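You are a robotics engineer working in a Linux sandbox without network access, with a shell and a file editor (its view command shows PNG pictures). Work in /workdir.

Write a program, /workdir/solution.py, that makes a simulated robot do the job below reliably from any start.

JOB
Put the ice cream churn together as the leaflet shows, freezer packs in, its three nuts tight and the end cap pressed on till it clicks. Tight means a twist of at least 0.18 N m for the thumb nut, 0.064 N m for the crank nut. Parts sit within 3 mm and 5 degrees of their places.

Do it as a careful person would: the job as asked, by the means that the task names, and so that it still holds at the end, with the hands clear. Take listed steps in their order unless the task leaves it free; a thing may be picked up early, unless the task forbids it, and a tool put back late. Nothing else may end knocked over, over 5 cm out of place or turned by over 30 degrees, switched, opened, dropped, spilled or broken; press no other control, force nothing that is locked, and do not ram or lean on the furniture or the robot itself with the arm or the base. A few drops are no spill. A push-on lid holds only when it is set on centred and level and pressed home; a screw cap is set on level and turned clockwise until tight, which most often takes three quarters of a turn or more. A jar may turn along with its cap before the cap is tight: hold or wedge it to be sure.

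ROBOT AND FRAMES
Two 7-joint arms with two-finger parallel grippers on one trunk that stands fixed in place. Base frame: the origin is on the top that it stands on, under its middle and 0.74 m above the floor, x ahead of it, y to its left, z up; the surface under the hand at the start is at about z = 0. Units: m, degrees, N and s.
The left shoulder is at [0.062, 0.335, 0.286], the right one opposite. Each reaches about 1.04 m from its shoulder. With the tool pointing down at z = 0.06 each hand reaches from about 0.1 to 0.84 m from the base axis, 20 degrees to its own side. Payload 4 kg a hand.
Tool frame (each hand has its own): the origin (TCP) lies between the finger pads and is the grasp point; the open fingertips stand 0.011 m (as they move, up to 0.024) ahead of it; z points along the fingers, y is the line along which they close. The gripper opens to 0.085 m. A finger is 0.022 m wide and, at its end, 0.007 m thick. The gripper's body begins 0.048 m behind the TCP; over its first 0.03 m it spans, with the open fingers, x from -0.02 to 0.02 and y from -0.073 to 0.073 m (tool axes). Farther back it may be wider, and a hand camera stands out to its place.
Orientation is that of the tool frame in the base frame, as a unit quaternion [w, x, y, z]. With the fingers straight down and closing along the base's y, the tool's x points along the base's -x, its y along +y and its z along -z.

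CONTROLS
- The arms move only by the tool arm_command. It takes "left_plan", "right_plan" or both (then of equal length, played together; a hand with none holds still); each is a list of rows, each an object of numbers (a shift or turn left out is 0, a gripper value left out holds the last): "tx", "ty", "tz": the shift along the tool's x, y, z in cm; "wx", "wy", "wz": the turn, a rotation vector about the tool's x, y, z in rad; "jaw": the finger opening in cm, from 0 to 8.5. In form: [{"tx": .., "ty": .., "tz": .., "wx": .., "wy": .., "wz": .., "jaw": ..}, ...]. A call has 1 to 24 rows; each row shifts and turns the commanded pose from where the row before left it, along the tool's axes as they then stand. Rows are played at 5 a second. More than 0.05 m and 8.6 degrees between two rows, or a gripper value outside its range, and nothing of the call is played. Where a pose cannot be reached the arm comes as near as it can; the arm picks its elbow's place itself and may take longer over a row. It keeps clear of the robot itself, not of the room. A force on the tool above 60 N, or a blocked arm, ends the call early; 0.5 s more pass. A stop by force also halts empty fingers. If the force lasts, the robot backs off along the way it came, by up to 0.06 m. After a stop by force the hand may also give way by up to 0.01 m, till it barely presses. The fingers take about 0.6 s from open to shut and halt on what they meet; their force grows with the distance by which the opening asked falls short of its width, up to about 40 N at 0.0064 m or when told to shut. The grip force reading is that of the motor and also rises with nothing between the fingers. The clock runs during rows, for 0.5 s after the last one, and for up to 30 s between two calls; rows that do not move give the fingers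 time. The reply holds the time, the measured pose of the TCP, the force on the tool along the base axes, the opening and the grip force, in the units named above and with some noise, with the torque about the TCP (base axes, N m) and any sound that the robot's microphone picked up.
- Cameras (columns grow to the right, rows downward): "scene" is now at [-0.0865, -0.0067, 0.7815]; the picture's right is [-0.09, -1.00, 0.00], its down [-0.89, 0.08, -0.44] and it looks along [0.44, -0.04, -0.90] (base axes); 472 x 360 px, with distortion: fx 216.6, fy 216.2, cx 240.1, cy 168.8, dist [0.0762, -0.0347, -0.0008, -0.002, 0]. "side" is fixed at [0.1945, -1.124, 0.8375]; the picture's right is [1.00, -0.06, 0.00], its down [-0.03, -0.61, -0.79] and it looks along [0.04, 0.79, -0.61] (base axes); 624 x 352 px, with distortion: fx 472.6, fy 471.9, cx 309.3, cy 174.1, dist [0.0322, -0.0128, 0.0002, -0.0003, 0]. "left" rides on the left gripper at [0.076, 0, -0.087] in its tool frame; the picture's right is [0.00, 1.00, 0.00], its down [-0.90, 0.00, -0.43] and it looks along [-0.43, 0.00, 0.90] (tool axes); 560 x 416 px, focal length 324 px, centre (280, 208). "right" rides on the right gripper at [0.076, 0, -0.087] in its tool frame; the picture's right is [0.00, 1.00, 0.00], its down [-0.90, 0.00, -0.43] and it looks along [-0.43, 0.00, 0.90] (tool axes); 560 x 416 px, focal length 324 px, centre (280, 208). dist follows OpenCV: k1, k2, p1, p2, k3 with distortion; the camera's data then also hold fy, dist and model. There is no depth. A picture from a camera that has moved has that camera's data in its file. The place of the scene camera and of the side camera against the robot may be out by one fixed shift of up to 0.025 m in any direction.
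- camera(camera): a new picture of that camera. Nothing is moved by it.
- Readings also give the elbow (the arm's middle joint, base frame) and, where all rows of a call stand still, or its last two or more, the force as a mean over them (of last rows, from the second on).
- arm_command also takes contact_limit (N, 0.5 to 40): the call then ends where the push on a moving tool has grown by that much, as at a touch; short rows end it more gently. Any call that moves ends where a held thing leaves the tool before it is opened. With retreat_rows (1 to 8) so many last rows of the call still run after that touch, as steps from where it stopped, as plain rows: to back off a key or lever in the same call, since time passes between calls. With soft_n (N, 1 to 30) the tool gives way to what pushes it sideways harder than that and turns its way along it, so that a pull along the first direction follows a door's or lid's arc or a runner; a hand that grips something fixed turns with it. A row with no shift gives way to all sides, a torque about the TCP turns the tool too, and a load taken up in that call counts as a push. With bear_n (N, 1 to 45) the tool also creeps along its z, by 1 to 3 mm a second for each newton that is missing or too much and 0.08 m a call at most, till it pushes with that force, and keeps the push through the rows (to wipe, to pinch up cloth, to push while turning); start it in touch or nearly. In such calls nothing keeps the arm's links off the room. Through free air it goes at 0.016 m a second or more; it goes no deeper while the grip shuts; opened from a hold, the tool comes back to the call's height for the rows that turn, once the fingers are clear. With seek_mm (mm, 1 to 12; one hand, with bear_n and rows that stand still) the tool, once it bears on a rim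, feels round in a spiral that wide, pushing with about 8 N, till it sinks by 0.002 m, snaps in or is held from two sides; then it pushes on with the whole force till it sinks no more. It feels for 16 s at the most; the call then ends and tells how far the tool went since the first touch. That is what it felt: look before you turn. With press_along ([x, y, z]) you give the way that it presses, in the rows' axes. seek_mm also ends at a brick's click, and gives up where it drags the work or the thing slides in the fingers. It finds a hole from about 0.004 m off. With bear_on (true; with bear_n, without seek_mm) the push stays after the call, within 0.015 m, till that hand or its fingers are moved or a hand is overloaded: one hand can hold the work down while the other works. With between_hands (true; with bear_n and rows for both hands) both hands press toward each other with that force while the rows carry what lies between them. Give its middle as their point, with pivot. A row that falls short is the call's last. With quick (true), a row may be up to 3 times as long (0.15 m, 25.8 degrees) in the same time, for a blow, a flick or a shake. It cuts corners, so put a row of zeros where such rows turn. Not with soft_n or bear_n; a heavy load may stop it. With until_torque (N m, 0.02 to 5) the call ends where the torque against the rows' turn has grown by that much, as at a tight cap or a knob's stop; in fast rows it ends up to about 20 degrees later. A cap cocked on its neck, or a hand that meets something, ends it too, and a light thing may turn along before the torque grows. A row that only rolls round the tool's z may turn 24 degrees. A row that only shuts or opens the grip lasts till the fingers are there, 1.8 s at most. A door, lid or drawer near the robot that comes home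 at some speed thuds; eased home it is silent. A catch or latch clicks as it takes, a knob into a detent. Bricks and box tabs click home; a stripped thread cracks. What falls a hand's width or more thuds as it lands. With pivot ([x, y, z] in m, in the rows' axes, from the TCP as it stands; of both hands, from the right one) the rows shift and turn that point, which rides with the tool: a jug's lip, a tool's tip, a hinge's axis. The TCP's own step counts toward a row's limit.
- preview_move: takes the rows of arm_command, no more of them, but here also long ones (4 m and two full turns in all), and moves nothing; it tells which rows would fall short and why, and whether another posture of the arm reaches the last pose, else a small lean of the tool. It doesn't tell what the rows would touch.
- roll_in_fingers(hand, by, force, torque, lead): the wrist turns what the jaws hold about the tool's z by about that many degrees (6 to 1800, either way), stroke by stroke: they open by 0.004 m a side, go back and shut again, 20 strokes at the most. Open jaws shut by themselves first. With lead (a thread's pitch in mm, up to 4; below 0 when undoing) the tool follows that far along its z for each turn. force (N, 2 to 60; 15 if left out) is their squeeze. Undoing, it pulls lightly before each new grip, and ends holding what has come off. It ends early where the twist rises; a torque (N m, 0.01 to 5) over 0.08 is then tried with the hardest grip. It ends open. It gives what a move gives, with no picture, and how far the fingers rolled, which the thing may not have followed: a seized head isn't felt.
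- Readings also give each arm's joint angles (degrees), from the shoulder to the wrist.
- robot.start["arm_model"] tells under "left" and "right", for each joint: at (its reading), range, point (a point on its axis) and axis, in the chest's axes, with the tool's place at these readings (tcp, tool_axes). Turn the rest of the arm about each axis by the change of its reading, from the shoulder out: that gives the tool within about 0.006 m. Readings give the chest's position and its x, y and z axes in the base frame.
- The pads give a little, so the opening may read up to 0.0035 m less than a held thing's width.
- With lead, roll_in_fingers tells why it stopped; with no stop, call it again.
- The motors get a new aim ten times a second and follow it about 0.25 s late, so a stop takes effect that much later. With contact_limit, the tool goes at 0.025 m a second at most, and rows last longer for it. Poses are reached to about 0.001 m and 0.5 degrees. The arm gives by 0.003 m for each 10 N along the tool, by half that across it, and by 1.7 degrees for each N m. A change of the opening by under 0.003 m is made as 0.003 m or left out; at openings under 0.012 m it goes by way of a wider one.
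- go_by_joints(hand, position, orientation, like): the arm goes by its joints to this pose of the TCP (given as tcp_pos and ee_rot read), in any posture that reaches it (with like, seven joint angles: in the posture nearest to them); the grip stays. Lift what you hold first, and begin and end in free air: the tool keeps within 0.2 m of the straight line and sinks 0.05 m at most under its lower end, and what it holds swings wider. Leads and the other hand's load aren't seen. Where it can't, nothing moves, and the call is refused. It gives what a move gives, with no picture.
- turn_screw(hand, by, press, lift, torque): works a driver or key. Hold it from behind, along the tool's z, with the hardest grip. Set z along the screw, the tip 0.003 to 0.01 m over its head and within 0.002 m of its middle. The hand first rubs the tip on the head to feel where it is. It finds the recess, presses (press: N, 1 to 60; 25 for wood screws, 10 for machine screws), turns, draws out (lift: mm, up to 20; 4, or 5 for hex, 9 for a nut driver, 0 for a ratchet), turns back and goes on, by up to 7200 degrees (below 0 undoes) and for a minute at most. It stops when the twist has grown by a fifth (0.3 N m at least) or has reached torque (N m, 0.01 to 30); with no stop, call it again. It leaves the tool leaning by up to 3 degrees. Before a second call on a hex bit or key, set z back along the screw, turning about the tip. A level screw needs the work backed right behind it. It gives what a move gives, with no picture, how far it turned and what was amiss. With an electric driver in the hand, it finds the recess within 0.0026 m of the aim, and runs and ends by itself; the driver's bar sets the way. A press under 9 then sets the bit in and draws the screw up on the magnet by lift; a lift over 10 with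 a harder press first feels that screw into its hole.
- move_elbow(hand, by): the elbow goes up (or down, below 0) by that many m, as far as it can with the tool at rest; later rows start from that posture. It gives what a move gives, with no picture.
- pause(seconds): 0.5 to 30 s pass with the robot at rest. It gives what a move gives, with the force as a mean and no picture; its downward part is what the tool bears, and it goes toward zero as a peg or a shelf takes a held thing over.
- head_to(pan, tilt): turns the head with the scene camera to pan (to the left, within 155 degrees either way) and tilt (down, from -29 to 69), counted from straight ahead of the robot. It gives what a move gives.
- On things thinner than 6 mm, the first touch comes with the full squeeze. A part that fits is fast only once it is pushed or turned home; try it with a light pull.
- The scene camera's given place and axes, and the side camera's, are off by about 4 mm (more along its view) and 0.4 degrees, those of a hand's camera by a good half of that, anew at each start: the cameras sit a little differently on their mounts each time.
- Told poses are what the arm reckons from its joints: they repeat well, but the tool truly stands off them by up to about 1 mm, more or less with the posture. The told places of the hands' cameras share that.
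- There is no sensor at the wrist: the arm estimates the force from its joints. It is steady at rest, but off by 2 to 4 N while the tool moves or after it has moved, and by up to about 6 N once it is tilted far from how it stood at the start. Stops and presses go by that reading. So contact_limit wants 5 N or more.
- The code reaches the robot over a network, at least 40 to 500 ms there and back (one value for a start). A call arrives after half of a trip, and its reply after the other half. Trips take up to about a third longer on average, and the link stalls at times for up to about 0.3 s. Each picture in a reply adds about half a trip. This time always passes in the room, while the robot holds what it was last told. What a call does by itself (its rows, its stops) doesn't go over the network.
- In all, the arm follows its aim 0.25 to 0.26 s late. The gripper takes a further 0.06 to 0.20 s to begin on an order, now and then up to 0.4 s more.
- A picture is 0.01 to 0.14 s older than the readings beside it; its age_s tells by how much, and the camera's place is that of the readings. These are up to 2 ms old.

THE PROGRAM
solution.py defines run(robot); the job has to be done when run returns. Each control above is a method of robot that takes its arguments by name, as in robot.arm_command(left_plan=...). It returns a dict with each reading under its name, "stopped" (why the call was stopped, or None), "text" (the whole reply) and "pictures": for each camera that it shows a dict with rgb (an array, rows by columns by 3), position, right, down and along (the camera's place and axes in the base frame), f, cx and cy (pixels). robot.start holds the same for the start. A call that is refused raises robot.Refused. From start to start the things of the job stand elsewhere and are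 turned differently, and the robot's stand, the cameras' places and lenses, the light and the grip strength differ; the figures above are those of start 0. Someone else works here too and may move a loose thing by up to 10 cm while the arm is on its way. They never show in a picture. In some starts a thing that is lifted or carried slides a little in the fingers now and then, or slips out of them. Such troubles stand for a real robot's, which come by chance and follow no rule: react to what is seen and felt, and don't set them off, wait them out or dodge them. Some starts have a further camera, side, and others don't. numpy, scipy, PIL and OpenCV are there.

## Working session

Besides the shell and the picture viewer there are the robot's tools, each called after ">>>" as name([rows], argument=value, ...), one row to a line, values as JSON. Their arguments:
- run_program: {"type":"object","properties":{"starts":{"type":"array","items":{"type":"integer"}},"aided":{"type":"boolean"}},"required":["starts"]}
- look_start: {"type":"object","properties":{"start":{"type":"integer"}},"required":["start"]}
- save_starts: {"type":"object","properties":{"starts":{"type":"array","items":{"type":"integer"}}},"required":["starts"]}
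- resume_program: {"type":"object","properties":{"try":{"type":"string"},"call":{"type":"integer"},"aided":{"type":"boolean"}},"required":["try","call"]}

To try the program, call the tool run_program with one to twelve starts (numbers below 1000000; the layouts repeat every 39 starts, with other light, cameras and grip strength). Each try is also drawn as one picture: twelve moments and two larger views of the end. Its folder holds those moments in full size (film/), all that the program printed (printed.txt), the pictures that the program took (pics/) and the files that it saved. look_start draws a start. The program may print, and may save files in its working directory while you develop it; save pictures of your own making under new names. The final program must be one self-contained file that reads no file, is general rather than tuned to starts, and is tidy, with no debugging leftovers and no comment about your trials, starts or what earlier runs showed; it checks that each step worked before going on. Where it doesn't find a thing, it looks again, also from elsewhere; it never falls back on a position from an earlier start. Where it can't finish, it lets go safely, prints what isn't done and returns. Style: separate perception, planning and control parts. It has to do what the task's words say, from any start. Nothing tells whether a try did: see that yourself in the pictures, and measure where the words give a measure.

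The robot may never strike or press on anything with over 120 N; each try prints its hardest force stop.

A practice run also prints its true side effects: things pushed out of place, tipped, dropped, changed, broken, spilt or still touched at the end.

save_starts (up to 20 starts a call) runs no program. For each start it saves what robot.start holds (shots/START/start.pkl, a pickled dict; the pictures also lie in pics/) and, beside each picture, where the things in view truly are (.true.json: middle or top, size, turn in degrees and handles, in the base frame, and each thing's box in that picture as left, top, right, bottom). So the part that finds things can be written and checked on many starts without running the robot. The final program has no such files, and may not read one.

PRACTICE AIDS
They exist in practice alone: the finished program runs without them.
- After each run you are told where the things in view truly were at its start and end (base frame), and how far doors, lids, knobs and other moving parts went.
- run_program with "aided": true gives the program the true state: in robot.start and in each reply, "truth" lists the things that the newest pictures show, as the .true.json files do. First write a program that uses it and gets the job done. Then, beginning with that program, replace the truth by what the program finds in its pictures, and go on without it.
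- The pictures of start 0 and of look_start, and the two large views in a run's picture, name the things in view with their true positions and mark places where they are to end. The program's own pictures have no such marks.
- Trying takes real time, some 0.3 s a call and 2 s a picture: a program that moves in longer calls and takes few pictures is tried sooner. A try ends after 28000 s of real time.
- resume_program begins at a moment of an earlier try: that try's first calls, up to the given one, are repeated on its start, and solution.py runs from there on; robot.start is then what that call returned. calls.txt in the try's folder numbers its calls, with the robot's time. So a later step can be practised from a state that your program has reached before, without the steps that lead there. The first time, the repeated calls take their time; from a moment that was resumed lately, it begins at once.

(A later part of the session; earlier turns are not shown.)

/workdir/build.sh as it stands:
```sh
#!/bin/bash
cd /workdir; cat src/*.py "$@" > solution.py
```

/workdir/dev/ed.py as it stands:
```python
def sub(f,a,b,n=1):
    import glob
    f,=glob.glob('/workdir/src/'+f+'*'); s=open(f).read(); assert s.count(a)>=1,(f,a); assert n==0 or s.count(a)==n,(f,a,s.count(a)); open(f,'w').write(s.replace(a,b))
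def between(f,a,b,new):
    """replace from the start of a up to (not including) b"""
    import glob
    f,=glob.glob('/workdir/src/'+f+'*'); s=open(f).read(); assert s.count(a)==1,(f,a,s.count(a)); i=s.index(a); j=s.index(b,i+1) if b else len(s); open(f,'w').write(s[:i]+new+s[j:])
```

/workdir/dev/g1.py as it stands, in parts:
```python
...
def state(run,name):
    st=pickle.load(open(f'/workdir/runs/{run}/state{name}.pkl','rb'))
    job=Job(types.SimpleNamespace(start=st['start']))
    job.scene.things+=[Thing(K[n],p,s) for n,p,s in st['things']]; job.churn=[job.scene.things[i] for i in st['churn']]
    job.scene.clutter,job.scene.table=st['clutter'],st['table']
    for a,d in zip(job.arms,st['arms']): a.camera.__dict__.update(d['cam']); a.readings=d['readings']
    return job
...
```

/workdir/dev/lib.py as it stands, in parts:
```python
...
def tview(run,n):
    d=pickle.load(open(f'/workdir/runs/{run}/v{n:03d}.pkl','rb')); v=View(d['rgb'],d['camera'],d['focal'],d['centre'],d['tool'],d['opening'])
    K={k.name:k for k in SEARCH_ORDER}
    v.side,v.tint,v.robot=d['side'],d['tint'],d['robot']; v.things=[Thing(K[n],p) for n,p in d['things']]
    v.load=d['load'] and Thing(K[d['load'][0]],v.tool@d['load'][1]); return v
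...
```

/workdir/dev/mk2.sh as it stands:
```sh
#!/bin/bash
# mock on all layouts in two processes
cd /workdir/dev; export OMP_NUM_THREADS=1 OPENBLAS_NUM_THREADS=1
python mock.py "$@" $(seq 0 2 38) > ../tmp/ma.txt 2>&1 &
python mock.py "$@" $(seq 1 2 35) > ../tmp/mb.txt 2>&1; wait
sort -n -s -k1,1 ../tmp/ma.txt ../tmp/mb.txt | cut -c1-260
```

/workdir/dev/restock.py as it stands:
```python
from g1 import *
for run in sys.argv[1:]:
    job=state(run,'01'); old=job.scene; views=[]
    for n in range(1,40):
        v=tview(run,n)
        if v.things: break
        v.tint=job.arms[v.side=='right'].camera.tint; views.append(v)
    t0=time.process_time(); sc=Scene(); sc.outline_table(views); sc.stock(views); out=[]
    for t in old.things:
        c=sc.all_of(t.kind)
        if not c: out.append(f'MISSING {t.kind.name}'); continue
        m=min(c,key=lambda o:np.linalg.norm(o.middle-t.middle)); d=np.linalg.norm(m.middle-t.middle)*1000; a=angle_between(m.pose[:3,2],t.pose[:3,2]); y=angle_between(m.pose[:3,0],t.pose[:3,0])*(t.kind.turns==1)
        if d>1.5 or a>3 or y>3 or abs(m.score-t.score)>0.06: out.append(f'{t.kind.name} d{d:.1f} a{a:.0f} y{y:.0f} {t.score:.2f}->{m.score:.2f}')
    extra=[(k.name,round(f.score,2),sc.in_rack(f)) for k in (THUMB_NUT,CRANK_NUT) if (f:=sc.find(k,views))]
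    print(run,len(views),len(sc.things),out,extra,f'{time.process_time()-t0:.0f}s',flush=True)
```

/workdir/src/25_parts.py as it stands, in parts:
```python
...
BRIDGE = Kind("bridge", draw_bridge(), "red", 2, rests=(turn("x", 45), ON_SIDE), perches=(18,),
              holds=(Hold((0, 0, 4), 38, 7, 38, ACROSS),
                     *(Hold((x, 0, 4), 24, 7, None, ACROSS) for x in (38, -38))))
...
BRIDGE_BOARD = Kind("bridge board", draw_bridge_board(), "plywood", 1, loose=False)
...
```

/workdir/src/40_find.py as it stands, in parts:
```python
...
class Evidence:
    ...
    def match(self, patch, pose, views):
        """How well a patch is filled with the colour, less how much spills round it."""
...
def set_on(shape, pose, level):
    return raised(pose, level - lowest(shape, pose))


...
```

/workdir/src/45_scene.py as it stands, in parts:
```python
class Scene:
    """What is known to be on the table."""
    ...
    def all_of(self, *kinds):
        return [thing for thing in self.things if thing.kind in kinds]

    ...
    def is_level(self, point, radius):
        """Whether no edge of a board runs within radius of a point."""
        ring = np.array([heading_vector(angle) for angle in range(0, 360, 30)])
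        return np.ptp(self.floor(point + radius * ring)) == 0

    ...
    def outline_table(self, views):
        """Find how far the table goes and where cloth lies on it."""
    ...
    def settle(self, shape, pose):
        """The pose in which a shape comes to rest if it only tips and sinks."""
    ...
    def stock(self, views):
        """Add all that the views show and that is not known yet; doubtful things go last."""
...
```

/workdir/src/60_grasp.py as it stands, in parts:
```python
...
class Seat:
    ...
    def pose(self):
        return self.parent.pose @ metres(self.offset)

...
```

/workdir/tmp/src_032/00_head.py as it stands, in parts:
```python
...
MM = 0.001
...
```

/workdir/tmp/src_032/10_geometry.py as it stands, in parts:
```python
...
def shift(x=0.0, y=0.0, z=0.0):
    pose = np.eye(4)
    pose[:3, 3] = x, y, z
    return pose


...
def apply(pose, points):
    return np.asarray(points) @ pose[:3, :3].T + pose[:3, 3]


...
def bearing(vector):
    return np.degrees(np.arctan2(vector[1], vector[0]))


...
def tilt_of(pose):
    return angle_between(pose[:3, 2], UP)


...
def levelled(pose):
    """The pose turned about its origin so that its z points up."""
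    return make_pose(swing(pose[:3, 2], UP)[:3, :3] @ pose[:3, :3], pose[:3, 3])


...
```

```bash
cd /workdir/dev; export OMP_NUM_THREADS=1 OPENBLAS_NUM_THREADS=1; cat > tb.py <<'E'
from g1 import *
run=sys.argv[1]
job=state(run,'01'); old=job.scene; views=[]
for n in range(1,40):
    v=tview(run,n)
    if v.things: break
    v.tint=job.arms[v.side=='right'].camera.tint; views.append(v)
b=old.all_of(BRIDGE)[0]; print('old',b.middle,bearing(b.pose[:3,0]), old.all_of(BRIDGE_BOARD)[0].pose[:2])
_r=Scene.refine
def refine(self,kind,pose,ev,views):
    t=_r(self,kind,pose,ev,views)
    if kind is BRIDGE: print('guess',apply(pose,kind.shape.middle),round(tilt_of(pose)),round(bearing(pose[:3,0])),'->',t.middle,round(tilt_of(t.pose)),round(bearing(t.pose[:3,0])),round(t.score,2), self.all_of(BRIDGE_BOARD)[0].pose[0,:2])
    return t
Scene.refine=refine
_j=Scene.judge
def judge(self,kind,pose,ev,views,spread):
    t=_j(self,kind,pose,ev,views,spread)
    if kind is BRIDGE and tilt_of(pose)<20: print('     ',apply(pose,kind.shape.middle),'->',t.middle,round(tilt_of(t.pose)),round(t.score,2),round(ev.match(kind.patch,t.pose,views),2))
    return t
Scene.judge=judge
sc=Scene(); sc.outline_table(views); sc.stock(views)
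E
python tb.py 027_start121 > ../tmp/a.txt & python tb.py 027_start155 > ../tmp/b.txt; wait; cat ../tmp/a.txt ../tmp/b.txt
```

```text
old [ 0.3321 -0.2327  0.022 ] 1.8062451949999476 [[ 0.9995 -0.0313 -0.      0.3356]
 [ 0.0313  0.9995  0.     -0.3428]]
      [ 0.3323 -0.2338  0.012 ] -> [ 0.3326 -0.2357  0.012 ] 0 0.61 0.7
guess [ 0.333  -0.231   0.0242] 45 180 -> [ 0.3326 -0.2357  0.012 ] 0 -178 0.64 [ 0.9995 -0.0313]
      [ 0.3321 -0.2338  0.012 ] -> [ 0.333  -0.2356  0.012 ] 0 0.61 0.7
guess [ 0.332  -0.231   0.0242] 45 180 -> [ 0.333  -0.2356  0.012 ] 0 -178 0.64 [ 0.9995 -0.0313]
      [ 0.3317 -0.2317  0.012 ] -> [ 0.3327 -0.2356  0.012 ] 0 0.61 0.7
guess [ 0.332  -0.234   0.0242] 45 0 -> [ 0.3327 -0.2356  0.012 ] 0 2 0.64 [ 0.9995 -0.0313]
      [ 0.3316 -0.2317  0.012 ] -> [ 0.3328 -0.2356  0.012 ] 0 0.61 0.7
guess [ 0.332  -0.231   0.0242] 45 0 -> [ 0.3328 -0.2356  0.012 ] 0 2 0.64 [ 0.9995 -0.0313]
      [ 0.3317 -0.2317  0.012 ] -> [ 0.3327 -0.2356  0.012 ] 0 0.61 0.7
guess [ 0.333  -0.231   0.0242] 45 0 -> [ 0.3327 -0.2356  0.012 ] 0 2 0.64 [ 0.9995 -0.0313]
      [ 0.3322 -0.2338  0.012 ] -> [ 0.3328 -0.2357  0.012 ] 0 0.61 0.7
guess [ 0.336  -0.234   0.0242] 45 180 -> [ 0.3328 -0.2357  0.012 ] 0 -178 0.64 [ 0.9995 -0.0313]
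old [ 0.3405 -0.2174  0.022 ] 179.98530441421673 [[ 1.      0.002  -0.      0.3389]
 [-0.002   1.      0.     -0.327 ]]
      [ 0.3399 -0.2165  0.012 ] -> [ 0.3419 -0.22    0.012 ] 0 0.62 0.69
guess [ 0.341  -0.216   0.0242] 45 0 -> [ 0.3419 -0.22    0.012 ] 0 0 0.65 [1.    0.002]
      [ 0.3402 -0.2166  0.012 ] -> [ 0.3413 -0.2201  0.012 ] 0 0.62 0.7
guess [ 0.342  -0.216   0.0242] 45 0 -> [ 0.3413 -0.2201  0.012 ] 0 0 0.65 [1.    0.002]
      [ 0.3398 -0.2165  0.012 ] -> [ 0.3414 -0.2201  0.012 ] 0 0.62 0.7
guess [ 0.339  -0.216   0.0242] 45 0 -> [ 0.3414 -0.2201  0.012 ] 0 0 0.65 [1.    0.002]
      [ 0.34   -0.2164  0.012 ] -> [ 0.3413 -0.2201  0.012 ] 0 0.62 0.7
guess [ 0.344  -0.216   0.0242] 45 0 -> [ 0.3413 -0.2201  0.012 ] 0 0 0.65 [1.    0.002]
      [ 0.3404 -0.2183  0.012 ] -> [ 0.3417 -0.22    0.012 ] 0 0.62 0.69
guess [ 0.341  -0.216   0.0242] 45 180 -> [ 0.3417 -0.22    0.012 ] 0 180 0.65 [1.    0.002]
      [ 0.3403 -0.2184  0.012 ] -> [ 0.3414 -0.2201  0.012 ] 0 0.62 0.7
guess [ 0.342  -0.216   0.0242] 45 180 -> [ 0.3414 -0.2201  0.012 ] 0 180 0.65 [1.    0.002]
```

```bash
cd /workdir/dev; export OMP_NUM_THREADS=1 OPENBLAS_NUM_THREADS=1; python - <<'E'
from ed import *
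between('45','        poses = [set_on(kind.shape, levelled(pose), perch * MM) for perch in kind.perches','    def judge(','''        poses = []
        level = self.is_level(apply(pose, kind.shape.middle), kind.shape.radius + 0.004)
        for x, y in [(0, 0)] + [(3, 3), (-3, 3), (3, -3), (-3, -3)] * (not level):
            rest = self.settle(kind.shape, shift(x * MM, y * MM) @ pose)
            rest = shift(-x * MM, -y * MM) @ rest
            if all(abs(rest - other)[2] @ [10, 10, 0, 400] > 1 for other in poses):
                poses.append(rest)
        upright = [levelled(other) for other in [pose, *poses] if tilt_of(other) < 20]
        return poses + [set_on(kind.shape, other, perch * MM)
                        for other in upright[:1] for perch in kind.perches]

''')
E
cd ..; ls -d runs/027_* runs/03[012]_* | while read r; do [ -f $r/state01.pkl ] && echo $r; done | sed 's/runs.//' > tmp/l.txt; cd dev; (python restock.py $(sed -n 1~2p ../tmp/l.txt) > ../tmp/ra.txt 2>&1 & python restock.py $(sed -n 2~2p ../tmp/l.txt) > ../tmp/rb.txt 2>&1; wait); cat ../tmp/ra.txt ../tmp/rb.txt | sed -E "s/'freezer pack d[012]\.[0-9] a0 y0 [0-9.]+->0\.[678][0-9]',? ?//g" | grep -v "\[\] \[\]" | cut -c1-200
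```

```text
Still running in the background as job /tmp/bash_jobs.1000/bb485fc2870d (pid 13698).
```

```bash
cat /tmp/bash_jobs.1000/bb485fc2870d/stdout; wc -l /workdir/tmp/r[ab].txt
```

```text
027_start122 12 22 ['shaft d3.4 a1 y0 0.76->0.78'] [] 29s
027_start149 12 22 ['bridge d2.4 a0 y0 0.79->0.78'] [] 29s
030_start127 12 22 ['pack board d0.2 a0 y0 0.69->0.76', ] [] 27s
030_start141 12 22 ['bridge d10.0 a0 y0 0.63->0.73'] [] 32s
031_start185 12 22 ['bridge d10.4 a0 y0 0.64->0.76'] [] 31s
031_start191 12 22 ['bridge d10.1 a0 y0 0.65->0.76'] [] 32s
032_start197 12 22 ['bridge d10.6 a0 y0 0.64->0.75'] [] 29s
032_start199 12 22 ['bridge d10.7 a0 y0 0.60->0.75'] [] 30s
032_start231 12 22 ['pack board d0.2 a0 y0 0.72->0.78'] [] 31s
027_start127 12 22 ['pack board d0.3 a0 y0 0.69->0.76', ] [] 30s
027_start148 12 22 ['pack board d0.1 a0 y0 0.67->0.73', ] [] 29s
030_start126 12 22 ['bridge d10.5 a0 y0 0.64->0.76'] [] 29s
030_start150 12 22 ['bridge d10.2 a0 y0 0.65->0.78'] [] 29s
031_start163 12 22 ['bridge d3.7 a1 y0 0.75->0.75'] [] 30s
031_start183 12 22 ['pack board d0.1 a0 y0 0.66->0.72', ] [] 31s
032_start209 12 22 ['bridge d10.0 a0 y0 0.70->0.81'] [] 30s
032_start229 12 22 ['bridge d10.4 a0 y0 0.64->0.77'] [] 31s
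  24 /workdir/tmp/ra.txt
  24 /workdir/tmp/rb.txt
  48 total
```

```bash
cd /workdir/dev; ./mk2.sh -n -p1 -s7
```

```text
Still running in the background as job /tmp/bash_jobs.1000/e7f29b772f66 (pid 13939).
```

```bash
cd /workdir; cat tmp/ma.txt tmp/mb.txt | cut -c1-240
```

```text
0 shaft FAIL the shaft could not be stood up ['DROP shaft [434 113  12] 88', 'DROP push [-5 19  0]', 'DROP push [ 5 19  0]', 'DROP push [ -5 -19   0]', 'DROP push [ 5 19  0]', 'DROP push [ -5 -19   0]', 'DROP push [ 5 19  0]', 'DROP push [ 
2 crank nut ok ['DROP crank nut [ 252 -466   21] 90'] [] [] relays 3 slow 2
4 freezer pack ok ['DROP freezer pack [426  -9  10] 90'] [] [] relays 3 slow 6
8 shaft ok ['DROP shaft [486  92  11] 90', 'DROP push [-10 -17   0]', 'DROP push [-19  -5   0]', 'DROP push [19 -5  0]', 'DROP push [-19   5   0]', 'DROP push [19 -5  0]', 'DROP push [-19   5   0]', 'DROP push [19 -5  0]', 'DROP push [-19  
8 thumb nut ok ['DROP thumb nut [209 387  21] 94'] [] [] relays 3 slow 2
10 crank nut ok ['DROP crank nut [ 273 -596   13] 90'] [] [] relays 3 slow 1
12 thumb nut ok ['DROP thumb nut [ 41 457   7] 180'] [] [] relays 3 slow 2
14 shaft FAIL the shaft cannot be gripped where it lies ['DROP shaft [408 180  11] 89', 'DROP push [ 10 -17   0]', 'DROP push [ 0 20  0]'] [] [] relays 0 slow 28
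14 freezer pack ok ['DROP freezer pack [419 100  10] 90'] [] [] relays 3 slow 9
18 thumb nut ok ['DROP thumb nut [121 246   7] 180'] [] [] relays 3 slow 3
18 end cap ok ['DROP end cap [ 442 -525   15] 180'] [] [] relays 3 slow 10
20 shaft FAIL the shaft cannot be gripped where it lies ['DROP shaft [424 113   7] 92'] [] [] relays 0 slow 35
20 crank nut ok ['DROP crank nut [ 396 -436   17] 180'] [] [] relays 3 slow 4
22 freezer pack ok ['DROP freezer pack [422  73  15] 95'] [] [] relays 3 slow 6
26 crank nut ok ['DROP crank nut [ 252 -580    9] 180'] [] [] relays 3 slow 2
28 freezer pack ok ['DROP freezer pack [419  14  27] 90'] [] [] relays 3 slow 13
28 bridge ok ['DROP bridge [ 353 -173   19] 90', 'DROP push [-10 -17   0]', 'DROP push [ 0 20  0]', 'DROP push [40  0  0]'] [] [] relays 1 slow 19
28 end cap ok ['DROP end cap [ 249 -454   15] 180'] [] [] relays 3 slow 6
30 freezer pack ok ['DROP freezer pack [137 103  27] 90'] [] [] relays 3 slow 7
1 freezer pack ok ['DROP freezer pack [251 386  63] 0'] ['HIT row left freezer pack -4'] [] relays 1 slow 2
9 thumb nut ok ['DROP thumb nut [257 332  15] 180'] [] [] relays 3 slow 3
9 end cap ok ['DROP end cap [  94 -377    7] 180'] [] [] relays 3 slow 5
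11 bridge ok ['DROP bridge [324  46  19] 90', 'DROP push [60  0  0]', 'DROP push [60  0  0]'] [] [] relays 0 slow 16
11 thumb nut ok ['DROP thumb nut [294 556  15] 180'] [] [] relays 3 slow 2
13 thumb nut ok ['DROP thumb nut [196 393   7] 180'] [] [] relays 3 slow 2
15 thumb nut ok ['DROP thumb nut [178 550  15] 180'] [] [] relays 3 slow 3
17 freezer pack ok ['DROP freezer pack [264 184  32] 84'] [] [] relays 3 slow 7
19 end cap ok ['DROP end cap [ 358 -121   15] 180'] [] [] relays 2 slow 18
21 freezer pack ok ['DROP freezer pack [120  94  27] 90'] [] [] relays 3 slow 11
21 bridge ok ['DROP bridge [ 304 -143   19] 90', 'DROP push [-58 -16   0]', 'DROP push [-60   0   0]'] [] [] relays 0 slow 27
21 thumb nut ok ['DROP thumb nut [298 412  13] 90'] [] [] relays 3 slow 2
21 end cap ok ['DROP end cap [ 338 -454   15] 180'] [] [] relays 2 slow 17
25 freezer pack ok ['DROP freezer pack [468 -94  10] 90'] [] [] relays 3 slow 3
25 bushing ok ['DROP bushing [ 143 -235    9] 180', 'DROP push [-20  35   0]'] [] [] relays 3 slow 5
29 freezer pack ok ['DROP freezer pack [449   4  55] 0'] ['HIT row left freezer pack -3'] [] relays 1 slow 3
29 freezer pack ok ['DROP freezer pack [203 234  34] 90'] [] [] relays 3 slow 3
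29 end cap ok ['DROP end cap [ 221 -362   15] 180'] [] [] relays 3 slow 7
31 shaft ok ['DROP shaft [476 213  13] 94', 'DROP push [-17 -10   0]', 'DROP push [-19  -5   0]'] [] [] relays 1 slow 26
33 freezer pack ok ['DROP freezer pack [143 488  10] 90'] [] [] relays 3 slow 2
33 thumb nut ok ['DROP thumb nut [ 49 442  13] 90', 'DROP push [-58  16   0]'] [] [] relays 3 slow 1
```

```bash
kill -- -$(cat /tmp/bash_jobs.1000/e7f29b772f66/pid); cd /workdir; df -h . | tail -1; ./build.sh dev/trace.py; rm -rf tmp/src_037; cp -r src tmp/src_037
```

```text
/dev/vda        252G   19G   63G  24% /
```

>>> run_program(starts=[273,277,280,282,288,290,291,297,301,303,306,311])

```text
start 273: the program ran to its end; ended at 1491 s after 531 calls; force stops 0; side effects: none; picture: runs/037_start273/film.png
truly, at the start (base frame, m): churn tub middle [0.268, -0.034, 0.084], turned 13.0 degrees; cream can middle [0.406, 0.334, 0.067], turned -37.0 degrees; dasher shaft middle [0.462, 0.15, 0.101], turned -90.0 degrees; paddle middle [0.25, -0.304, 0.022], turned -46.0 degrees; paddle middle [0.35, -0.306, 0.022], turned -46.0 degrees; paddle middle [0.479, -0.32, 0.022], turned 144.0 degrees; can lid middle [0.096, 0.175, 0.011], turned -76.0 degrees; freezer pack middle [0.22, 0.15, 0.063], turned -90.0 degrees; freezer pack middle [0.393, 0.223, 0.063], turned 39.0 degrees; freezer pack middle [0.314, 0.192, 0.063], turned -105.0 degrees; freezer pack middle [0.482, 0.071, 0.055], turned 110.0 degrees; bridge middle [0.353, -0.211, 0.022], turned -1.0 degrees; bushing middle [0.233, -0.378, 0.017], turned -91.0 degrees; crank middle [0.327, -0.393, 0.04], turned -1.0 degrees; crank grip middle [0.435, -0.425, 0.031], turned 34.0 degrees; thumb nut middle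 [0.183, 0.318, 0.011], turned 58.0 degrees
truly, at the end (base frame, m): churn tub middle [0.269, -0.035, 0.084], turned 12.0 degrees; cream can middle [0.268, -0.035, 0.071], turned -100.0 degrees; dasher shaft middle [0.268, -0.035, 0.107], turned -156.0 degrees; paddle middle [0.268, -0.035, 0.049], turned -64.0 degrees; paddle middle [0.268, -0.035, 0.105], turned 27.0 degrees; paddle middle [0.268, -0.035, 0.077], turned -153.0 degrees; can lid middle [0.268, -0.035, 0.135], turned -110.0 degrees; freezer pack middle [0.235, -0.087, 0.067], turned -33.0 degrees; freezer pack middle [0.216, -0.001, 0.067], turned 57.0 degrees; freezer pack middle [0.303, 0.018, 0.067], turned -33.0 degrees; freezer pack middle [0.321, -0.068, 0.067], turned 57.0 degrees; bridge middle [0.268, -0.035, 0.153], turned 12.0 degrees; bushing middle [0.268, -0.035, 0.158], turned -78.0 degrees; crank middle [0.299, -0.02, 0.198], turned 24.0 degrees; crank grip middle [0.33, -0.006, 0.197], turned 14.0 degrees; thumb nut middle [0.37, -0.013, 0.164], turned 9.0 degrees
1 troubles

start 277: the program ran to its end; ended at 1420 s after 485 calls; force stops 0; side effects: none; picture: runs/037_start277/film.png
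truly, at the start (base frame, m): churn tub middle [0.288, -0.046, 0.084], turned -94.0 degrees; cream can middle [0.403, 0.312, 0.067], turned -80.0 degrees; dasher shaft middle [0.452, 0.138, 0.101], turned -90.0 degrees; paddle middle [0.207, -0.317, 0.022], turned -71.0 degrees; paddle middle [0.335, -0.328, 0.022], turned -43.0 degrees; paddle middle [0.435, -0.325, 0.022], turned -43.0 degrees; can lid middle [0.058, 0.17, 0.011], turned -119.0 degrees; freezer pack middle [0.21, 0.137, 0.063], turned -90.0 degrees; freezer pack middle [0.27, 0.137, 0.063], turned -90.0 degrees; freezer pack middle [0.309, 0.224, 0.063], turned 110.0 degrees; freezer pack middle [0.458, 0.023, 0.011], turned -124.0 degrees; bridge middle [0.332, -0.233, 0.022], turned 2.0 degrees; bushing middle [0.222, -0.407, 0.017], turned -88.0 degrees; crank middle [0.379, -0.44, 0.04], turned 82.0 degrees; crank grip middle [0.431, -0.434, 0.031], turned -47.0 degrees; thumb nut middle [0.214, 0.337, 0.015], turned -90.0 degrees
truly, at the end (base frame, m): churn tub middle [0.288, -0.047, 0.084], turned -94.0 degrees; cream can middle [0.289, -0.047, 0.071], turned -129.0 degrees; dasher shaft middle [0.289, -0.047, 0.107], turned -151.0 degrees; paddle middle [0.289, -0.048, 0.049], turned -61.0 degrees; paddle middle [0.289, -0.048, 0.105], turned 30.0 degrees; paddle middle [0.289, -0.048, 0.077], turned 28.0 degrees; can lid middle [0.29, -0.047, 0.135], turned -154.0 degrees; freezer pack middle [0.248, 0.001, 0.067], turned -139.0 degrees; freezer pack middle [0.241, -0.088, 0.067], turned 131.0 degrees; freezer pack middle [0.329, -0.094, 0.067], turned 41.0 degrees; freezer pack middle [0.335, -0.007, 0.067], turned 132.0 degrees; bridge middle [0.288, -0.046, 0.153], turned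 86.0 degrees; bushing middle [0.288, -0.046, 0.158], turned -63.0 degrees; crank middle [0.283, -0.156, 0.032], turned 179.0 degrees; crank grip middle [0.431, -0.434, 0.031], turned -47.0 degrees; thumb nut middle [0.296, 0.057, 0.164], turned -126.0 degrees
Stopped, because the crank cannot be gripped where it lies. Not fitted: crank, crank grip, crank nut, end cap.
12 troubles

start 280: the program ran to its end; ended at 1827 s after 602 calls; force stops 0; side effects: none; picture: runs/037_start280/film.png
truly, at the start (base frame, m): churn tub middle [0.289, 0.11, 0.084], turned -90.0 degrees; cream can middle [0.415, 0.5, 0.067], turned 94.0 degrees; dasher shaft middle [0.462, 0.3, 0.101], turned -90.0 degrees; paddle middle [0.193, -0.154, 0.022], turned -40.0 degrees; paddle middle [0.349, -0.148, 0.022], turned -157.0 degrees; paddle middle [0.445, -0.312, 0.022], turned -27.0 degrees; can lid middle [0.043, 0.443, 0.011], turned 93.0 degrees; freezer pack middle [0.22, 0.3, 0.063], turned -90.0 degrees; freezer pack middle [0.428, 0.225, 0.055], turned 147.0 degrees; freezer pack middle [0.409, 0.387, 0.063], turned 141.0 degrees; freezer pack middle [0.4, 0.3, 0.063], turned -90.0 degrees; bridge middle [0.34, -0.065, 0.022], turned 0.0 degrees; bushing middle [0.225, -0.235, 0.017], turned -90.0 degrees; crank middle [0.481, -0.202, 0.04], turned -115.0 degrees; crank grip middle [0.341, -0.348, 0.011], turned 178.0 degrees; thumb nut middle [0.225, 0.5, 0.015], turned -90.0 degrees
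truly, at the end (base frame, m): churn tub middle [0.289, 0.109, 0.084], turned -90.0 degrees; cream can middle [0.289, 0.11, 0.071], turned 20.0 degrees; dasher shaft middle [0.289, 0.109, 0.107], turned -153.0 degrees; paddle middle [0.289, 0.11, 0.077], turned 28.0 degrees; paddle middle [0.289, 0.11, 0.049], turned -152.0 degrees; paddle middle [0.289, 0.109, 0.105], turned 28.0 degrees; can lid middle [0.289, 0.109, 0.135], turned 42.0 degrees; freezer pack middle [0.333, 0.153, 0.067], turned -44.0 degrees; freezer pack middle [0.246, 0.066, 0.067], turned 135.0 degrees; freezer pack middle [0.333, 0.065, 0.067], turned 45.0 degrees; freezer pack middle [0.245, 0.153, 0.067], turned -135.0 degrees; bridge middle [0.289, 0.109, 0.153], turned 90.0 degrees; bushing middle [0.289, 0.108, 0.158], turned -55.0 degrees; crank middle [0.305, 0.078, 0.198], turned -63.0 degrees; crank grip middle [0.321, 0.047, 0.197], turned -170.0 degrees; thumb nut middle [0.289, 0.005, 0.164], turned -123.0 degrees
5 troubles

start 282: the program ran to its end; ended at 1506 s after 529 calls; force stops 0; side effects: none; picture: runs/037_start282/film.png
truly, at the start (base frame, m): churn tub middle [0.247, -0.052, 0.084], turned 174.0 degrees; cream can middle [0.426, 0.33, 0.067], turned -55.0 degrees; dasher shaft middle [0.462, 0.15, 0.101], turned -90.0 degrees; paddle middle [0.24, -0.31, 0.022], turned -45.0 degrees; paddle middle [0.34, -0.31, 0.022], turned -45.0 degrees; paddle middle [0.465, -0.323, 0.022], turned -25.0 degrees; can lid middle [0.088, 0.211, 0.011], turned 160.0 degrees; freezer pack middle [0.22, 0.15, 0.063], turned -90.0 degrees; freezer pack middle [0.28, 0.15, 0.063], turned -90.0 degrees; freezer pack middle [0.314, 0.236, 0.063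], turned -88.0 degrees; freezer pack middle [0.472, 0.028, 0.011], turned -2.0 degrees; bridge middle [0.34, -0.215, 0.022], turned 0.0 degrees; bushing middle [0.182, -0.486, 0.014], turned 154.0 degrees; crank middle [0.319, -0.397, 0.04], turned 0.0 degrees; crank grip middle [0.339, -0.463, 0.031], turned -161.0 degrees; thumb nut middle [0.225, 0.35, 0.015], turned -90.0 degrees
truly, at the end (base frame, m): churn tub middle [0.247, -0.052, 0.084], turned 174.0 degrees; cream can middle [0.247, -0.053, 0.071], turned -120.0 degrees; dasher shaft middle [0.247, -0.053, 0.107], turned -158.0 degrees; paddle middle [0.247, -0.053, 0.049], turned -64.0 degrees; paddle middle [0.247, -0.053, 0.105], turned 27.0 degrees; paddle middle [0.247, -0.053, 0.077], turned 27.0 degrees; can lid middle [0.248, -0.053, 0.135], turned 141.0 degrees; freezer pack middle [0.199, -0.092, 0.067], turned -51.0 degrees; freezer pack middle [0.287, -0.1, 0.067], turned -141.0 degrees; freezer pack middle [0.295, -0.013, 0.067], turned -50.0 degrees; freezer pack middle [0.208, -0.004, 0.067], turned 39.0 degrees; bridge middle [0.247, -0.052, 0.153], turned -6.0 degrees; bushing middle [0.247, -0.052, 0.158], turned 145.0 degrees; crank middle [0.279, -0.039, 0.198], turned 22.0 degrees; crank grip middle [0.311, -0.026, 0.197], turned -69.0 degrees; thumb nut middle [0.144, -0.042, 0.164], turned -114.0 degrees
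2 troubles

start 288: the program ran to its end; ended at 1662 s after 575 calls; force stops 0; side effects: none; picture: runs/037_start288/film.png
truly, at the start (base frame, m): churn tub middle [0.244, 0.166, 0.084], turned 177.0 degrees; cream can middle [0.399, 0.491, 0.067], turned 178.0 degrees; dasher shaft middle [0.412, 0.35, 0.101], turned -90.0 degrees; paddle middle [0.19, -0.11, 0.022], turned -45.0 degrees; paddle middle [0.29, -0.11, 0.022], turned -45.0 degrees; paddle middle [0.453, -0.107, 0.02], turned 101.0 degrees; can lid middle [0.171, 0.453, 0.019], turned -86.0 degrees; freezer pack middle [0.17, 0.35, 0.063], turned -90.0 degrees; freezer pack middle [0.414, 0.231, 0.027], turned 80.0 degrees; freezer pack middle [0.261, 0.506, 0.063], turned 173.0 degrees; freezer pack middle [0.299, 0.45, 0.063], turned 93.0 degrees; bridge middle [0.29, -0.015, 0.022], turned 0.0 degrees; bushing middle [0.175, -0.185, 0.017], turned -90.0 degrees; crank middle [0.324, -0.236, 0.04], turned 90.0 degrees; crank grip middle [0.261, -0.241, 0.031], turned 62.0 degrees; thumb nut middle [0.073, 0.418, 0.007], turned 8.0 degrees
truly, at the end (base frame, m): churn tub middle [0.245, 0.168, 0.084], turned 178.0 degrees; cream can middle [0.244, 0.167, 0.071], turned 56.0 degrees; dasher shaft middle [0.244, 0.167, 0.107], turned -142.0 degrees; paddle middle [0.244, 0.167, 0.077], turned -50.0 degrees; paddle middle [0.244, 0.167, 0.049], turned -51.0 degrees; paddle middle [0.244, 0.167, 0.105], turned 130.0 degrees; can lid middle [0.245, 0.167, 0.135], turned -119.0 degrees; freezer pack middle [0.2, 0.126, 0.067], turned 133.0 degrees; freezer pack middle [0.286, 0.122, 0.067], turned 43.0 degrees; freezer pack middle [0.202, 0.213, 0.067], turned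 42.0 degrees; freezer pack middle [0.29, 0.21, 0.067], turned -47.0 degrees; bridge middle [0.245, 0.168, 0.153], turned -3.0 degrees; bushing middle [0.245, 0.167, 0.158], turned -65.0 degrees; crank middle [0.271, 0.188, 0.198], turned 38.0 degrees; crank grip middle [0.299, 0.21, 0.197], turned 81.0 degrees; thumb nut middle [0.141, 0.172, 0.164], turned 8.0 degrees
3 troubles

start 290: the program ran to its end; ended at 1894 s after 684 calls; force stops 0; side effects: none; picture: runs/037_start290/film.png
truly, at the start (base frame, m): churn tub middle [0.242, 0.063, 0.084], turned 171.0 degrees; cream can middle [0.376, 0.402, 0.067], turned -159.0 degrees; dasher shaft middle [0.449, 0.25, 0.101], turned -90.0 degrees; paddle middle [0.179, -0.273, 0.02], turned 5.0 degrees; paddle middle [0.34, -0.21, 0.022], turned -45.0 degrees; paddle middle [0.44, -0.21, 0.022], turned -45.0 degrees; can lid middle [0.252, 0.369, 0.019], turned -7.0 degrees; freezer pack middle [0.207, 0.25, 0.063], turned -90.0 degrees; freezer pack middle [0.267, 0.25, 0.063], turned -90.0 degrees; freezer pack middle [0.327, 0.25, 0.063], turned -90.0 degrees; freezer pack middle [0.453, 0.127, 0.011], turned -174.0 degrees; bridge middle [0.34, -0.115, 0.022], turned 0.0 degrees; bushing middle [0.346, -0.355, 0.017], turned -100.0 degrees; crank middle [0.319, -0.297, 0.04], turned 0.0 degrees; crank grip middle [0.438, -0.316, 0.031], turned -151.0 degrees; thumb nut middle [0.212, 0.45, 0.015], turned -90.0 degrees
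truly, at the end (base frame, m): churn tub middle [0.241, 0.063, 0.084], turned 171.0 degrees; cream can middle [0.24, 0.063, 0.071], turned 133.0 degrees; dasher shaft middle [0.241, 0.062, 0.107], turned -149.0 degrees; paddle middle [0.241, 0.062, 0.105], turned -57.0 degrees; paddle middle [0.241, 0.062, 0.049], turned -58.0 degrees; paddle middle [0.241, 0.062, 0.077], turned -58.0 degrees; can lid middle [0.241, 0.062, 0.135], turned -79.0 degrees; freezer pack middle [0.292, 0.099, 0.067], turned -54.0 degrees; freezer pack middle [0.277, 0.012, 0.067], turned -144.0 degrees; freezer pack middle [0.191, 0.027, 0.067], turned -54.0 degrees; freezer pack middle [0.204, 0.113, 0.067], turned -144.0 degrees; bridge middle [0.241, 0.062, 0.153], turned -9.0 degrees; bushing middle [0.241, 0.063, 0.158], turned -41.0 degrees; crank middle [0.271, 0.08, 0.198], turned 31.0 degrees; crank grip middle [0.3, 0.098, 0.197], turned 68.0 degrees; thumb nut middle [0.344, 0.047, 0.164], turned -161.0 degrees
5 troubles

start 291: the program ran to its end; ended at 1565 s after 495 calls; force stops 0; side effects: none; picture: runs/037_start291/film.png
truly, at the start (base frame, m): churn tub middle [0.294, -0.123, 0.084], turned -172.0 degrees; cream can middle [0.453, 0.233, 0.067], turned 17.0 degrees; dasher shaft middle [0.43, 0.051, 0.101], turned -92.0 degrees; paddle middle [0.196, -0.381, 0.022], turned -4.0 degrees; paddle middle [0.302, -0.386, 0.022], turned 178.0 degrees; paddle middle [0.463, -0.413, 0.022], turned 107.0 degrees; can lid middle [0.267, 0.164, 0.019], turned 176.0 degrees; freezer pack middle [0.188, 0.06, 0.063], turned -92.0 degrees; freezer pack middle [0.383, 0.114, 0.063], turned -34.0 degrees; freezer pack middle [0.308, 0.055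, 0.063], turned -92.0 degrees; freezer pack middle [0.315, 0.258, 0.063], turned -180.0 degrees; bridge middle [0.325, -0.278, 0.022], turned 0.0 degrees; bushing middle [0.209, -0.447, 0.017], turned -90.0 degrees; crank middle [0.302, -0.46, 0.04], turned 0.0 degrees; crank grip middle [0.416, -0.5, 0.031], turned 177.0 degrees; thumb nut middle [0.086, 0.233, 0.007], turned 18.0 degrees
truly, at the end (base frame, m): churn tub middle [0.294, -0.124, 0.084], turned -173.0 degrees; cream can middle [0.294, -0.125, 0.071], turned 6.0 degrees; dasher shaft middle [0.294, -0.124, 0.107], turned -114.0 degrees; paddle middle [0.294, -0.124, 0.105], turned 61.0 degrees; paddle middle [0.294, -0.124, 0.077], turned 151.0 degrees; paddle middle [0.294, -0.125, 0.049], turned 151.0 degrees; can lid middle [0.294, -0.124, 0.135], turned 152.0 degrees; freezer pack middle [0.333, -0.075, 0.067], turned -39.0 degrees; freezer pack middle [0.256, -0.172, 0.067], turned -39.0 degrees; freezer pack middle [0.343, -0.162, 0.067], turned -128.0 degrees; freezer pack middle [0.245, -0.086, 0.067], turned -128.0 degrees; bridge middle [0.294, -0.124, 0.153], turned 7.0 degrees; bushing middle [0.295, -0.123, 0.158], turned -53.0 degrees; crank middle [0.308, -0.092, 0.198], turned 66.0 degrees; crank grip middle [0.322, -0.06, 0.197], turned -113.0 degrees; thumb nut middle [0.397, -0.112, 0.164], turned -12.0 degrees
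0 troubles

start 297: the program ran to its end; ended at 1413 s after 474 calls; force stops 0; side effects: none; picture: runs/037_start297/film.png
truly, at the start (base frame, m): churn tub middle [0.338, 0.258, 0.084], turned -176.0 degrees; cream can middle [0.457, 0.558, 0.067], turned -71.0 degrees; dasher shaft middle [0.447, 0.45, 0.101], turned -87.0 degrees; paddle middle [0.197, -0.01, 0.022], turned 35.0 degrees; paddle middle [0.34, -0.01, 0.022], turned -45.0 degrees; paddle middle [0.46, -0.017, 0.022], turned -111.0 degrees; can lid middle [0.259, 0.549, 0.019], turned -87.0 degrees; freezer pack middle [0.206, 0.435, 0.063], turned -87.0 degrees; freezer pack middle [0.349, 0.537, 0.063], turned -37.0 degrees; freezer pack middle [0.326, 0.442, 0.063], turned -87.0 degrees; freezer pack middle [0.385, 0.446, 0.063], turned -87.0 degrees; bridge middle [0.34, 0.085, 0.022], turned 0.0 degrees; bushing middle [0.173, -0.144, 0.012], turned -98.0 degrees; crank middle [0.264, -0.134, 0.04], turned 98.0 degrees; crank grip middle [0.409, -0.143, 0.031], turned -140.0 degrees; thumb nut middle [0.259, 0.639, 0.015], turned -87.0 degrees
truly, at the end (base frame, m): churn tub middle [0.338, 0.258, 0.084], turned -176.0 degrees; cream can middle [0.338, 0.259, 0.071], turned -114.0 degrees; dasher shaft middle [0.338, 0.258, 0.107], turned -148.0 degrees; paddle middle [0.338, 0.258, 0.105], turned 120.0 degrees; paddle middle [0.338, 0.258, 0.077], turned 30.0 degrees; paddle middle [0.337, 0.258, 0.049], turned -60.0 degrees; can lid middle [0.338, 0.258, 0.135], turned -142.0 degrees; freezer pack middle [0.291, 0.299, 0.067], turned -131.0 degrees; freezer pack middle [0.379, 0.305, 0.067], turned -41.0 degrees; freezer pack middle [0.385, 0.216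, 0.067], turned -131.0 degrees; freezer pack middle [0.297, 0.211, 0.067], turned 138.0 degrees; bridge middle [0.338, 0.257, 0.153], turned 4.0 degrees; bushing middle [0.338, 0.257, 0.158], turned 30.0 degrees; crank middle [0.356, 0.228, 0.198], turned -58.0 degrees; crank grip middle [0.375, 0.199, 0.197], turned -84.0 degrees; thumb nut middle [0.442, 0.265, 0.164], turned -172.0 degrees
1 troubles

start 301: the program ran to its end; ended at 1783 s after 620 calls; force stops 0; side effects: none; picture: runs/037_start301/film.png
truly, at the start (base frame, m): churn tub middle [0.292, -0.043, 0.084], turned -92.0 degrees; cream can middle [0.486, 0.272, 0.067], turned -120.0 degrees; dasher shaft middle [0.462, 0.15, 0.101], turned -90.0 degrees; paddle middle [0.228, -0.314, 0.022], turned -48.0 degrees; paddle middle [0.328, -0.32, 0.022], turned -48.0 degrees; paddle middle [0.433, -0.427, 0.022], turned -88.0 degrees; can lid middle [0.24, 0.238, 0.019], turned -90.0 degrees; freezer pack middle [0.22, 0.15, 0.063], turned -90.0 degrees; freezer pack middle [0.28, 0.15, 0.063], turned -90.0 degrees; freezer pack middle [0.421, 0.044, 0.011], turned 132.0 degrees; freezer pack middle [0.344, 0.342, 0.063], turned 179.0 degrees; bridge middle [0.333, -0.225, 0.022], turned -3.0 degrees; bushing middle [0.415, -0.352, 0.017], turned -32.0 degrees; crank middle [0.302, -0.406, 0.04], turned -3.0 degrees; crank grip middle [0.357, -0.474, 0.031], turned 49.0 degrees; thumb nut middle [0.086, 0.223, 0.007], turned 144.0 degrees
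truly, at the end (base frame, m): churn tub middle [0.293, -0.044, 0.084], turned -93.0 degrees; cream can middle [0.293, -0.043, 0.071], turned -169.0 degrees; dasher shaft middle [0.293, -0.043, 0.107], turned -153.0 degrees; paddle middle [0.293, -0.043, 0.049], turned -63.0 degrees; paddle middle [0.293, -0.043, 0.105], turned 26.0 degrees; paddle middle [0.293, -0.043, 0.077], turned 27.0 degrees; can lid middle [0.293, -0.043, 0.135], turned -108.0 degrees; freezer pack middle [0.247, -0.085, 0.067], turned 132.0 degrees; freezer pack middle [0.251, 0.002, 0.067], turned -138.0 degrees; freezer pack middle [0.339, -0.003, 0.067], turned -49.0 degrees; freezer pack middle [0.335, -0.091, 0.067], turned 42.0 degrees; bridge middle [0.292, -0.043, 0.153], turned -93.0 degrees; bushing middle [0.292, -0.043, 0.158], turned 29.0 degrees; crank middle [0.308, -0.074, 0.198], turned -63.0 degrees; crank grip middle [0.324, -0.105, 0.197], turned -2.0 degrees; thumb nut middle [0.298, 0.06, 0.164], turned 157.0 degrees
1 troubles

start 303: the program ran to its end; ended at 1653 s after 589 calls; force stops 0; side effects: none; picture: runs/037_start303/film.png
truly, at the start (base frame, m): churn tub middle [0.275, -0.045, 0.084], turned -91.0 degrees; cream can middle [0.476, 0.348, 0.067], turned -150.0 degrees; dasher shaft middle [0.462, 0.15, 0.101], turned -90.0 degrees; paddle middle [0.185, -0.328, 0.021], turned 58.0 degrees; paddle middle [0.373, -0.303, 0.022], turned 111.0 degrees; paddle middle [0.481, -0.364, 0.022], turned 103.0 degrees; can lid middle [0.28, 0.26, 0.019], turned -90.0 degrees; freezer pack middle [0.117, 0.104, 0.011], turned 104.0 degrees; freezer pack middle [0.28, 0.15, 0.063], turned -90.0 degrees; freezer pack middle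 [0.451, 0.066, 0.055], turned -66.0 degrees; freezer pack middle [0.361, 0.246, 0.063], turned 111.0 degrees; bridge middle [0.34, -0.215, 0.022], turned 0.0 degrees; bushing middle [0.237, -0.445, 0.017], turned -84.0 degrees; crank middle [0.319, -0.397, 0.04], turned 0.0 degrees; crank grip middle [0.53, -0.443, 0.011], turned -95.0 degrees; thumb nut middle [0.18, 0.338, 0.009], turned -10.0 degrees
truly, at the end (base frame, m): churn tub middle [0.275, -0.046, 0.084], turned -91.0 degrees; cream can middle [0.274, -0.046, 0.071], turned 149.0 degrees; dasher shaft middle [0.274, -0.045, 0.107], turned -151.0 degrees; paddle middle [0.274, -0.045, 0.105], turned 25.0 degrees; paddle middle [0.274, -0.045, 0.077], turned 115.0 degrees; paddle middle [0.274, -0.046, 0.049], turned -154.0 degrees; can lid middle [0.274, -0.045, 0.135], turned -107.0 degrees; freezer pack middle [0.319, -0.002, 0.067], turned -46.0 degrees; freezer pack middle [0.23, -0.088, 0.067], turned -45.0 degrees; freezer pack middle [0.231, -0.001, 0.067], turned -136.0 degrees; freezer pack middle [0.318, -0.091, 0.067], turned 43.0 degrees; bridge middle [0.274, -0.045, 0.153], turned -91.0 degrees; bushing middle [0.275, -0.045, 0.158], turned -59.0 degrees; crank middle [0.304, -0.028, 0.198], turned 30.0 degrees; crank grip middle [0.333, -0.011, 0.197], turned 155.0 degrees; thumb nut middle [0.273, -0.15, 0.164], turned -134.0 degrees
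1 troubles

start 306: the program ran to its end; ended at 1500 s after 512 calls; force stops 0; side effects: none; picture: runs/037_start306/film.png
truly, at the start (base frame, m): churn tub middle [0.292, 0.155, 0.084], turned -93.0 degrees; cream can middle [0.371, 0.455, 0.067], turned -178.0 degrees; dasher shaft middle [0.462, 0.35, 0.101], turned -90.0 degrees; paddle middle [0.24, -0.11, 0.022], turned -45.0 degrees; paddle middle [0.34, -0.11, 0.022], turned -45.0 degrees; paddle middle [0.484, -0.124, 0.022], turned 67.0 degrees; can lid middle [0.245, 0.454, 0.019], turned -154.0 degrees; freezer pack middle [0.22, 0.35, 0.063], turned -90.0 degrees; freezer pack middle [0.427, 0.336, 0.063], turned -91.0 degrees; freezer pack middle [0.439, 0.552, 0.063], turned -14.0 degrees; freezer pack middle [0.479, 0.263, 0.055], turned 116.0 degrees; bridge middle [0.34, -0.015, 0.022], turned 0.0 degrees; bushing middle [0.224, -0.247, 0.017], turned 47.0 degrees; crank middle [0.319, -0.197, 0.04], turned 0.0 degrees; crank grip middle [0.396, -0.258, 0.031], turned -79.0 degrees; thumb nut middle [0.046, 0.415, 0.007], turned 178.0 degrees
truly, at the end (base frame, m): churn tub middle [0.293, 0.155, 0.084], turned -93.0 degrees; cream can middle [0.292, 0.155, 0.071], turned 117.0 degrees; dasher shaft middle [0.292, 0.155, 0.107], turned -150.0 degrees; paddle middle [0.292, 0.155, 0.105], turned 25.0 degrees; paddle middle [0.292, 0.156, 0.049], turned -64.0 degrees; paddle middle [0.292, 0.155, 0.077], turned 116.0 degrees; can lid middle [0.293, 0.155, 0.135], turned -129.0 degrees; freezer pack middle [0.246, 0.113, 0.067], turned 132.0 degrees; freezer pack middle [0.339, 0.196, 0.067], turned -48.0 degrees; freezer pack middle [0.25, 0.201, 0.067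], turned -138.0 degrees; freezer pack middle [0.334, 0.109, 0.067], turned 42.0 degrees; bridge middle [0.293, 0.156, 0.153], turned -93.0 degrees; bushing middle [0.293, 0.155, 0.158], turned 57.0 degrees; crank middle [0.31, 0.125, 0.198], turned -60.0 degrees; crank grip middle [0.328, 0.095, 0.197], turned -22.0 degrees; thumb nut middle [0.298, 0.258, 0.164], turned 95.0 degrees
0 troubles

start 311: the program ran to its end; ended at 1825 s after 642 calls; force stops 0; side effects: none; picture: runs/037_start311/film.png
truly, at the start (base frame, m): churn tub middle [0.271, -0.042, 0.084], turned -84.0 degrees; cream can middle [0.391, 0.317, 0.067], turned 171.0 degrees; dasher shaft middle [0.461, 0.152, 0.101], turned -88.0 degrees; paddle middle [0.222, -0.32, 0.022], turned 165.0 degrees; paddle middle [0.34, -0.31, 0.022], turned -45.0 degrees; paddle middle [0.51, -0.339, 0.019], turned 134.0 degrees; can lid middle [0.179, 0.24, 0.018], turned -163.0 degrees; freezer pack middle [0.219, 0.145, 0.063], turned -88.0 degrees; freezer pack middle [0.279, 0.147, 0.063], turned -88.0 degrees; freezer pack middle [0.448, 0.024, 0.027], turned 95.0 degrees; freezer pack middle [0.449, 0.217, 0.063], turned 50.0 degrees; bridge middle [0.34, -0.215, 0.022], turned 0.0 degrees; bushing middle [0.404, -0.474, 0.012], turned -132.0 degrees; crank middle [0.319, -0.397, 0.04], turned 0.0 degrees; crank grip middle [0.531, -0.471, 0.011], turned 98.0 degrees; thumb nut middle [0.19, 0.342, 0.015], turned 20.0 degrees
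truly, at the end (base frame, m): churn tub middle [0.271, -0.042, 0.084], turned -85.0 degrees; cream can middle [0.27, -0.043, 0.071], turned 115.0 degrees; dasher shaft middle [0.271, -0.042, 0.107], turned -160.0 degrees; paddle middle [0.27, -0.042, 0.049], turned -162.0 degrees; paddle middle [0.271, -0.042, 0.105], turned 18.0 degrees; paddle middle [0.271, -0.042, 0.077], turned -162.0 degrees; can lid middle [0.271, -0.042, 0.135], turned -116.0 degrees; freezer pack middle [0.232, -0.09, 0.067], turned -40.0 degrees; freezer pack middle [0.223, -0.003, 0.067], turned -130.0 degrees; freezer pack middle [0.311, 0.005, 0.067], turned 141.0 degrees; freezer pack middle [0.319, -0.082, 0.067], turned 50.0 degrees; bridge middle [0.271, -0.042, 0.153], turned 95.0 degrees; bushing middle [0.272, -0.041, 0.158], turned 127.0 degrees; crank middle [0.304, -0.029, 0.198], turned 20.0 degrees; crank grip middle [0.337, -0.017, 0.196], turned 5.0 degrees; thumb nut middle [0.262, 0.061, 0.164], turned -18.0 degrees
5 troubles
```

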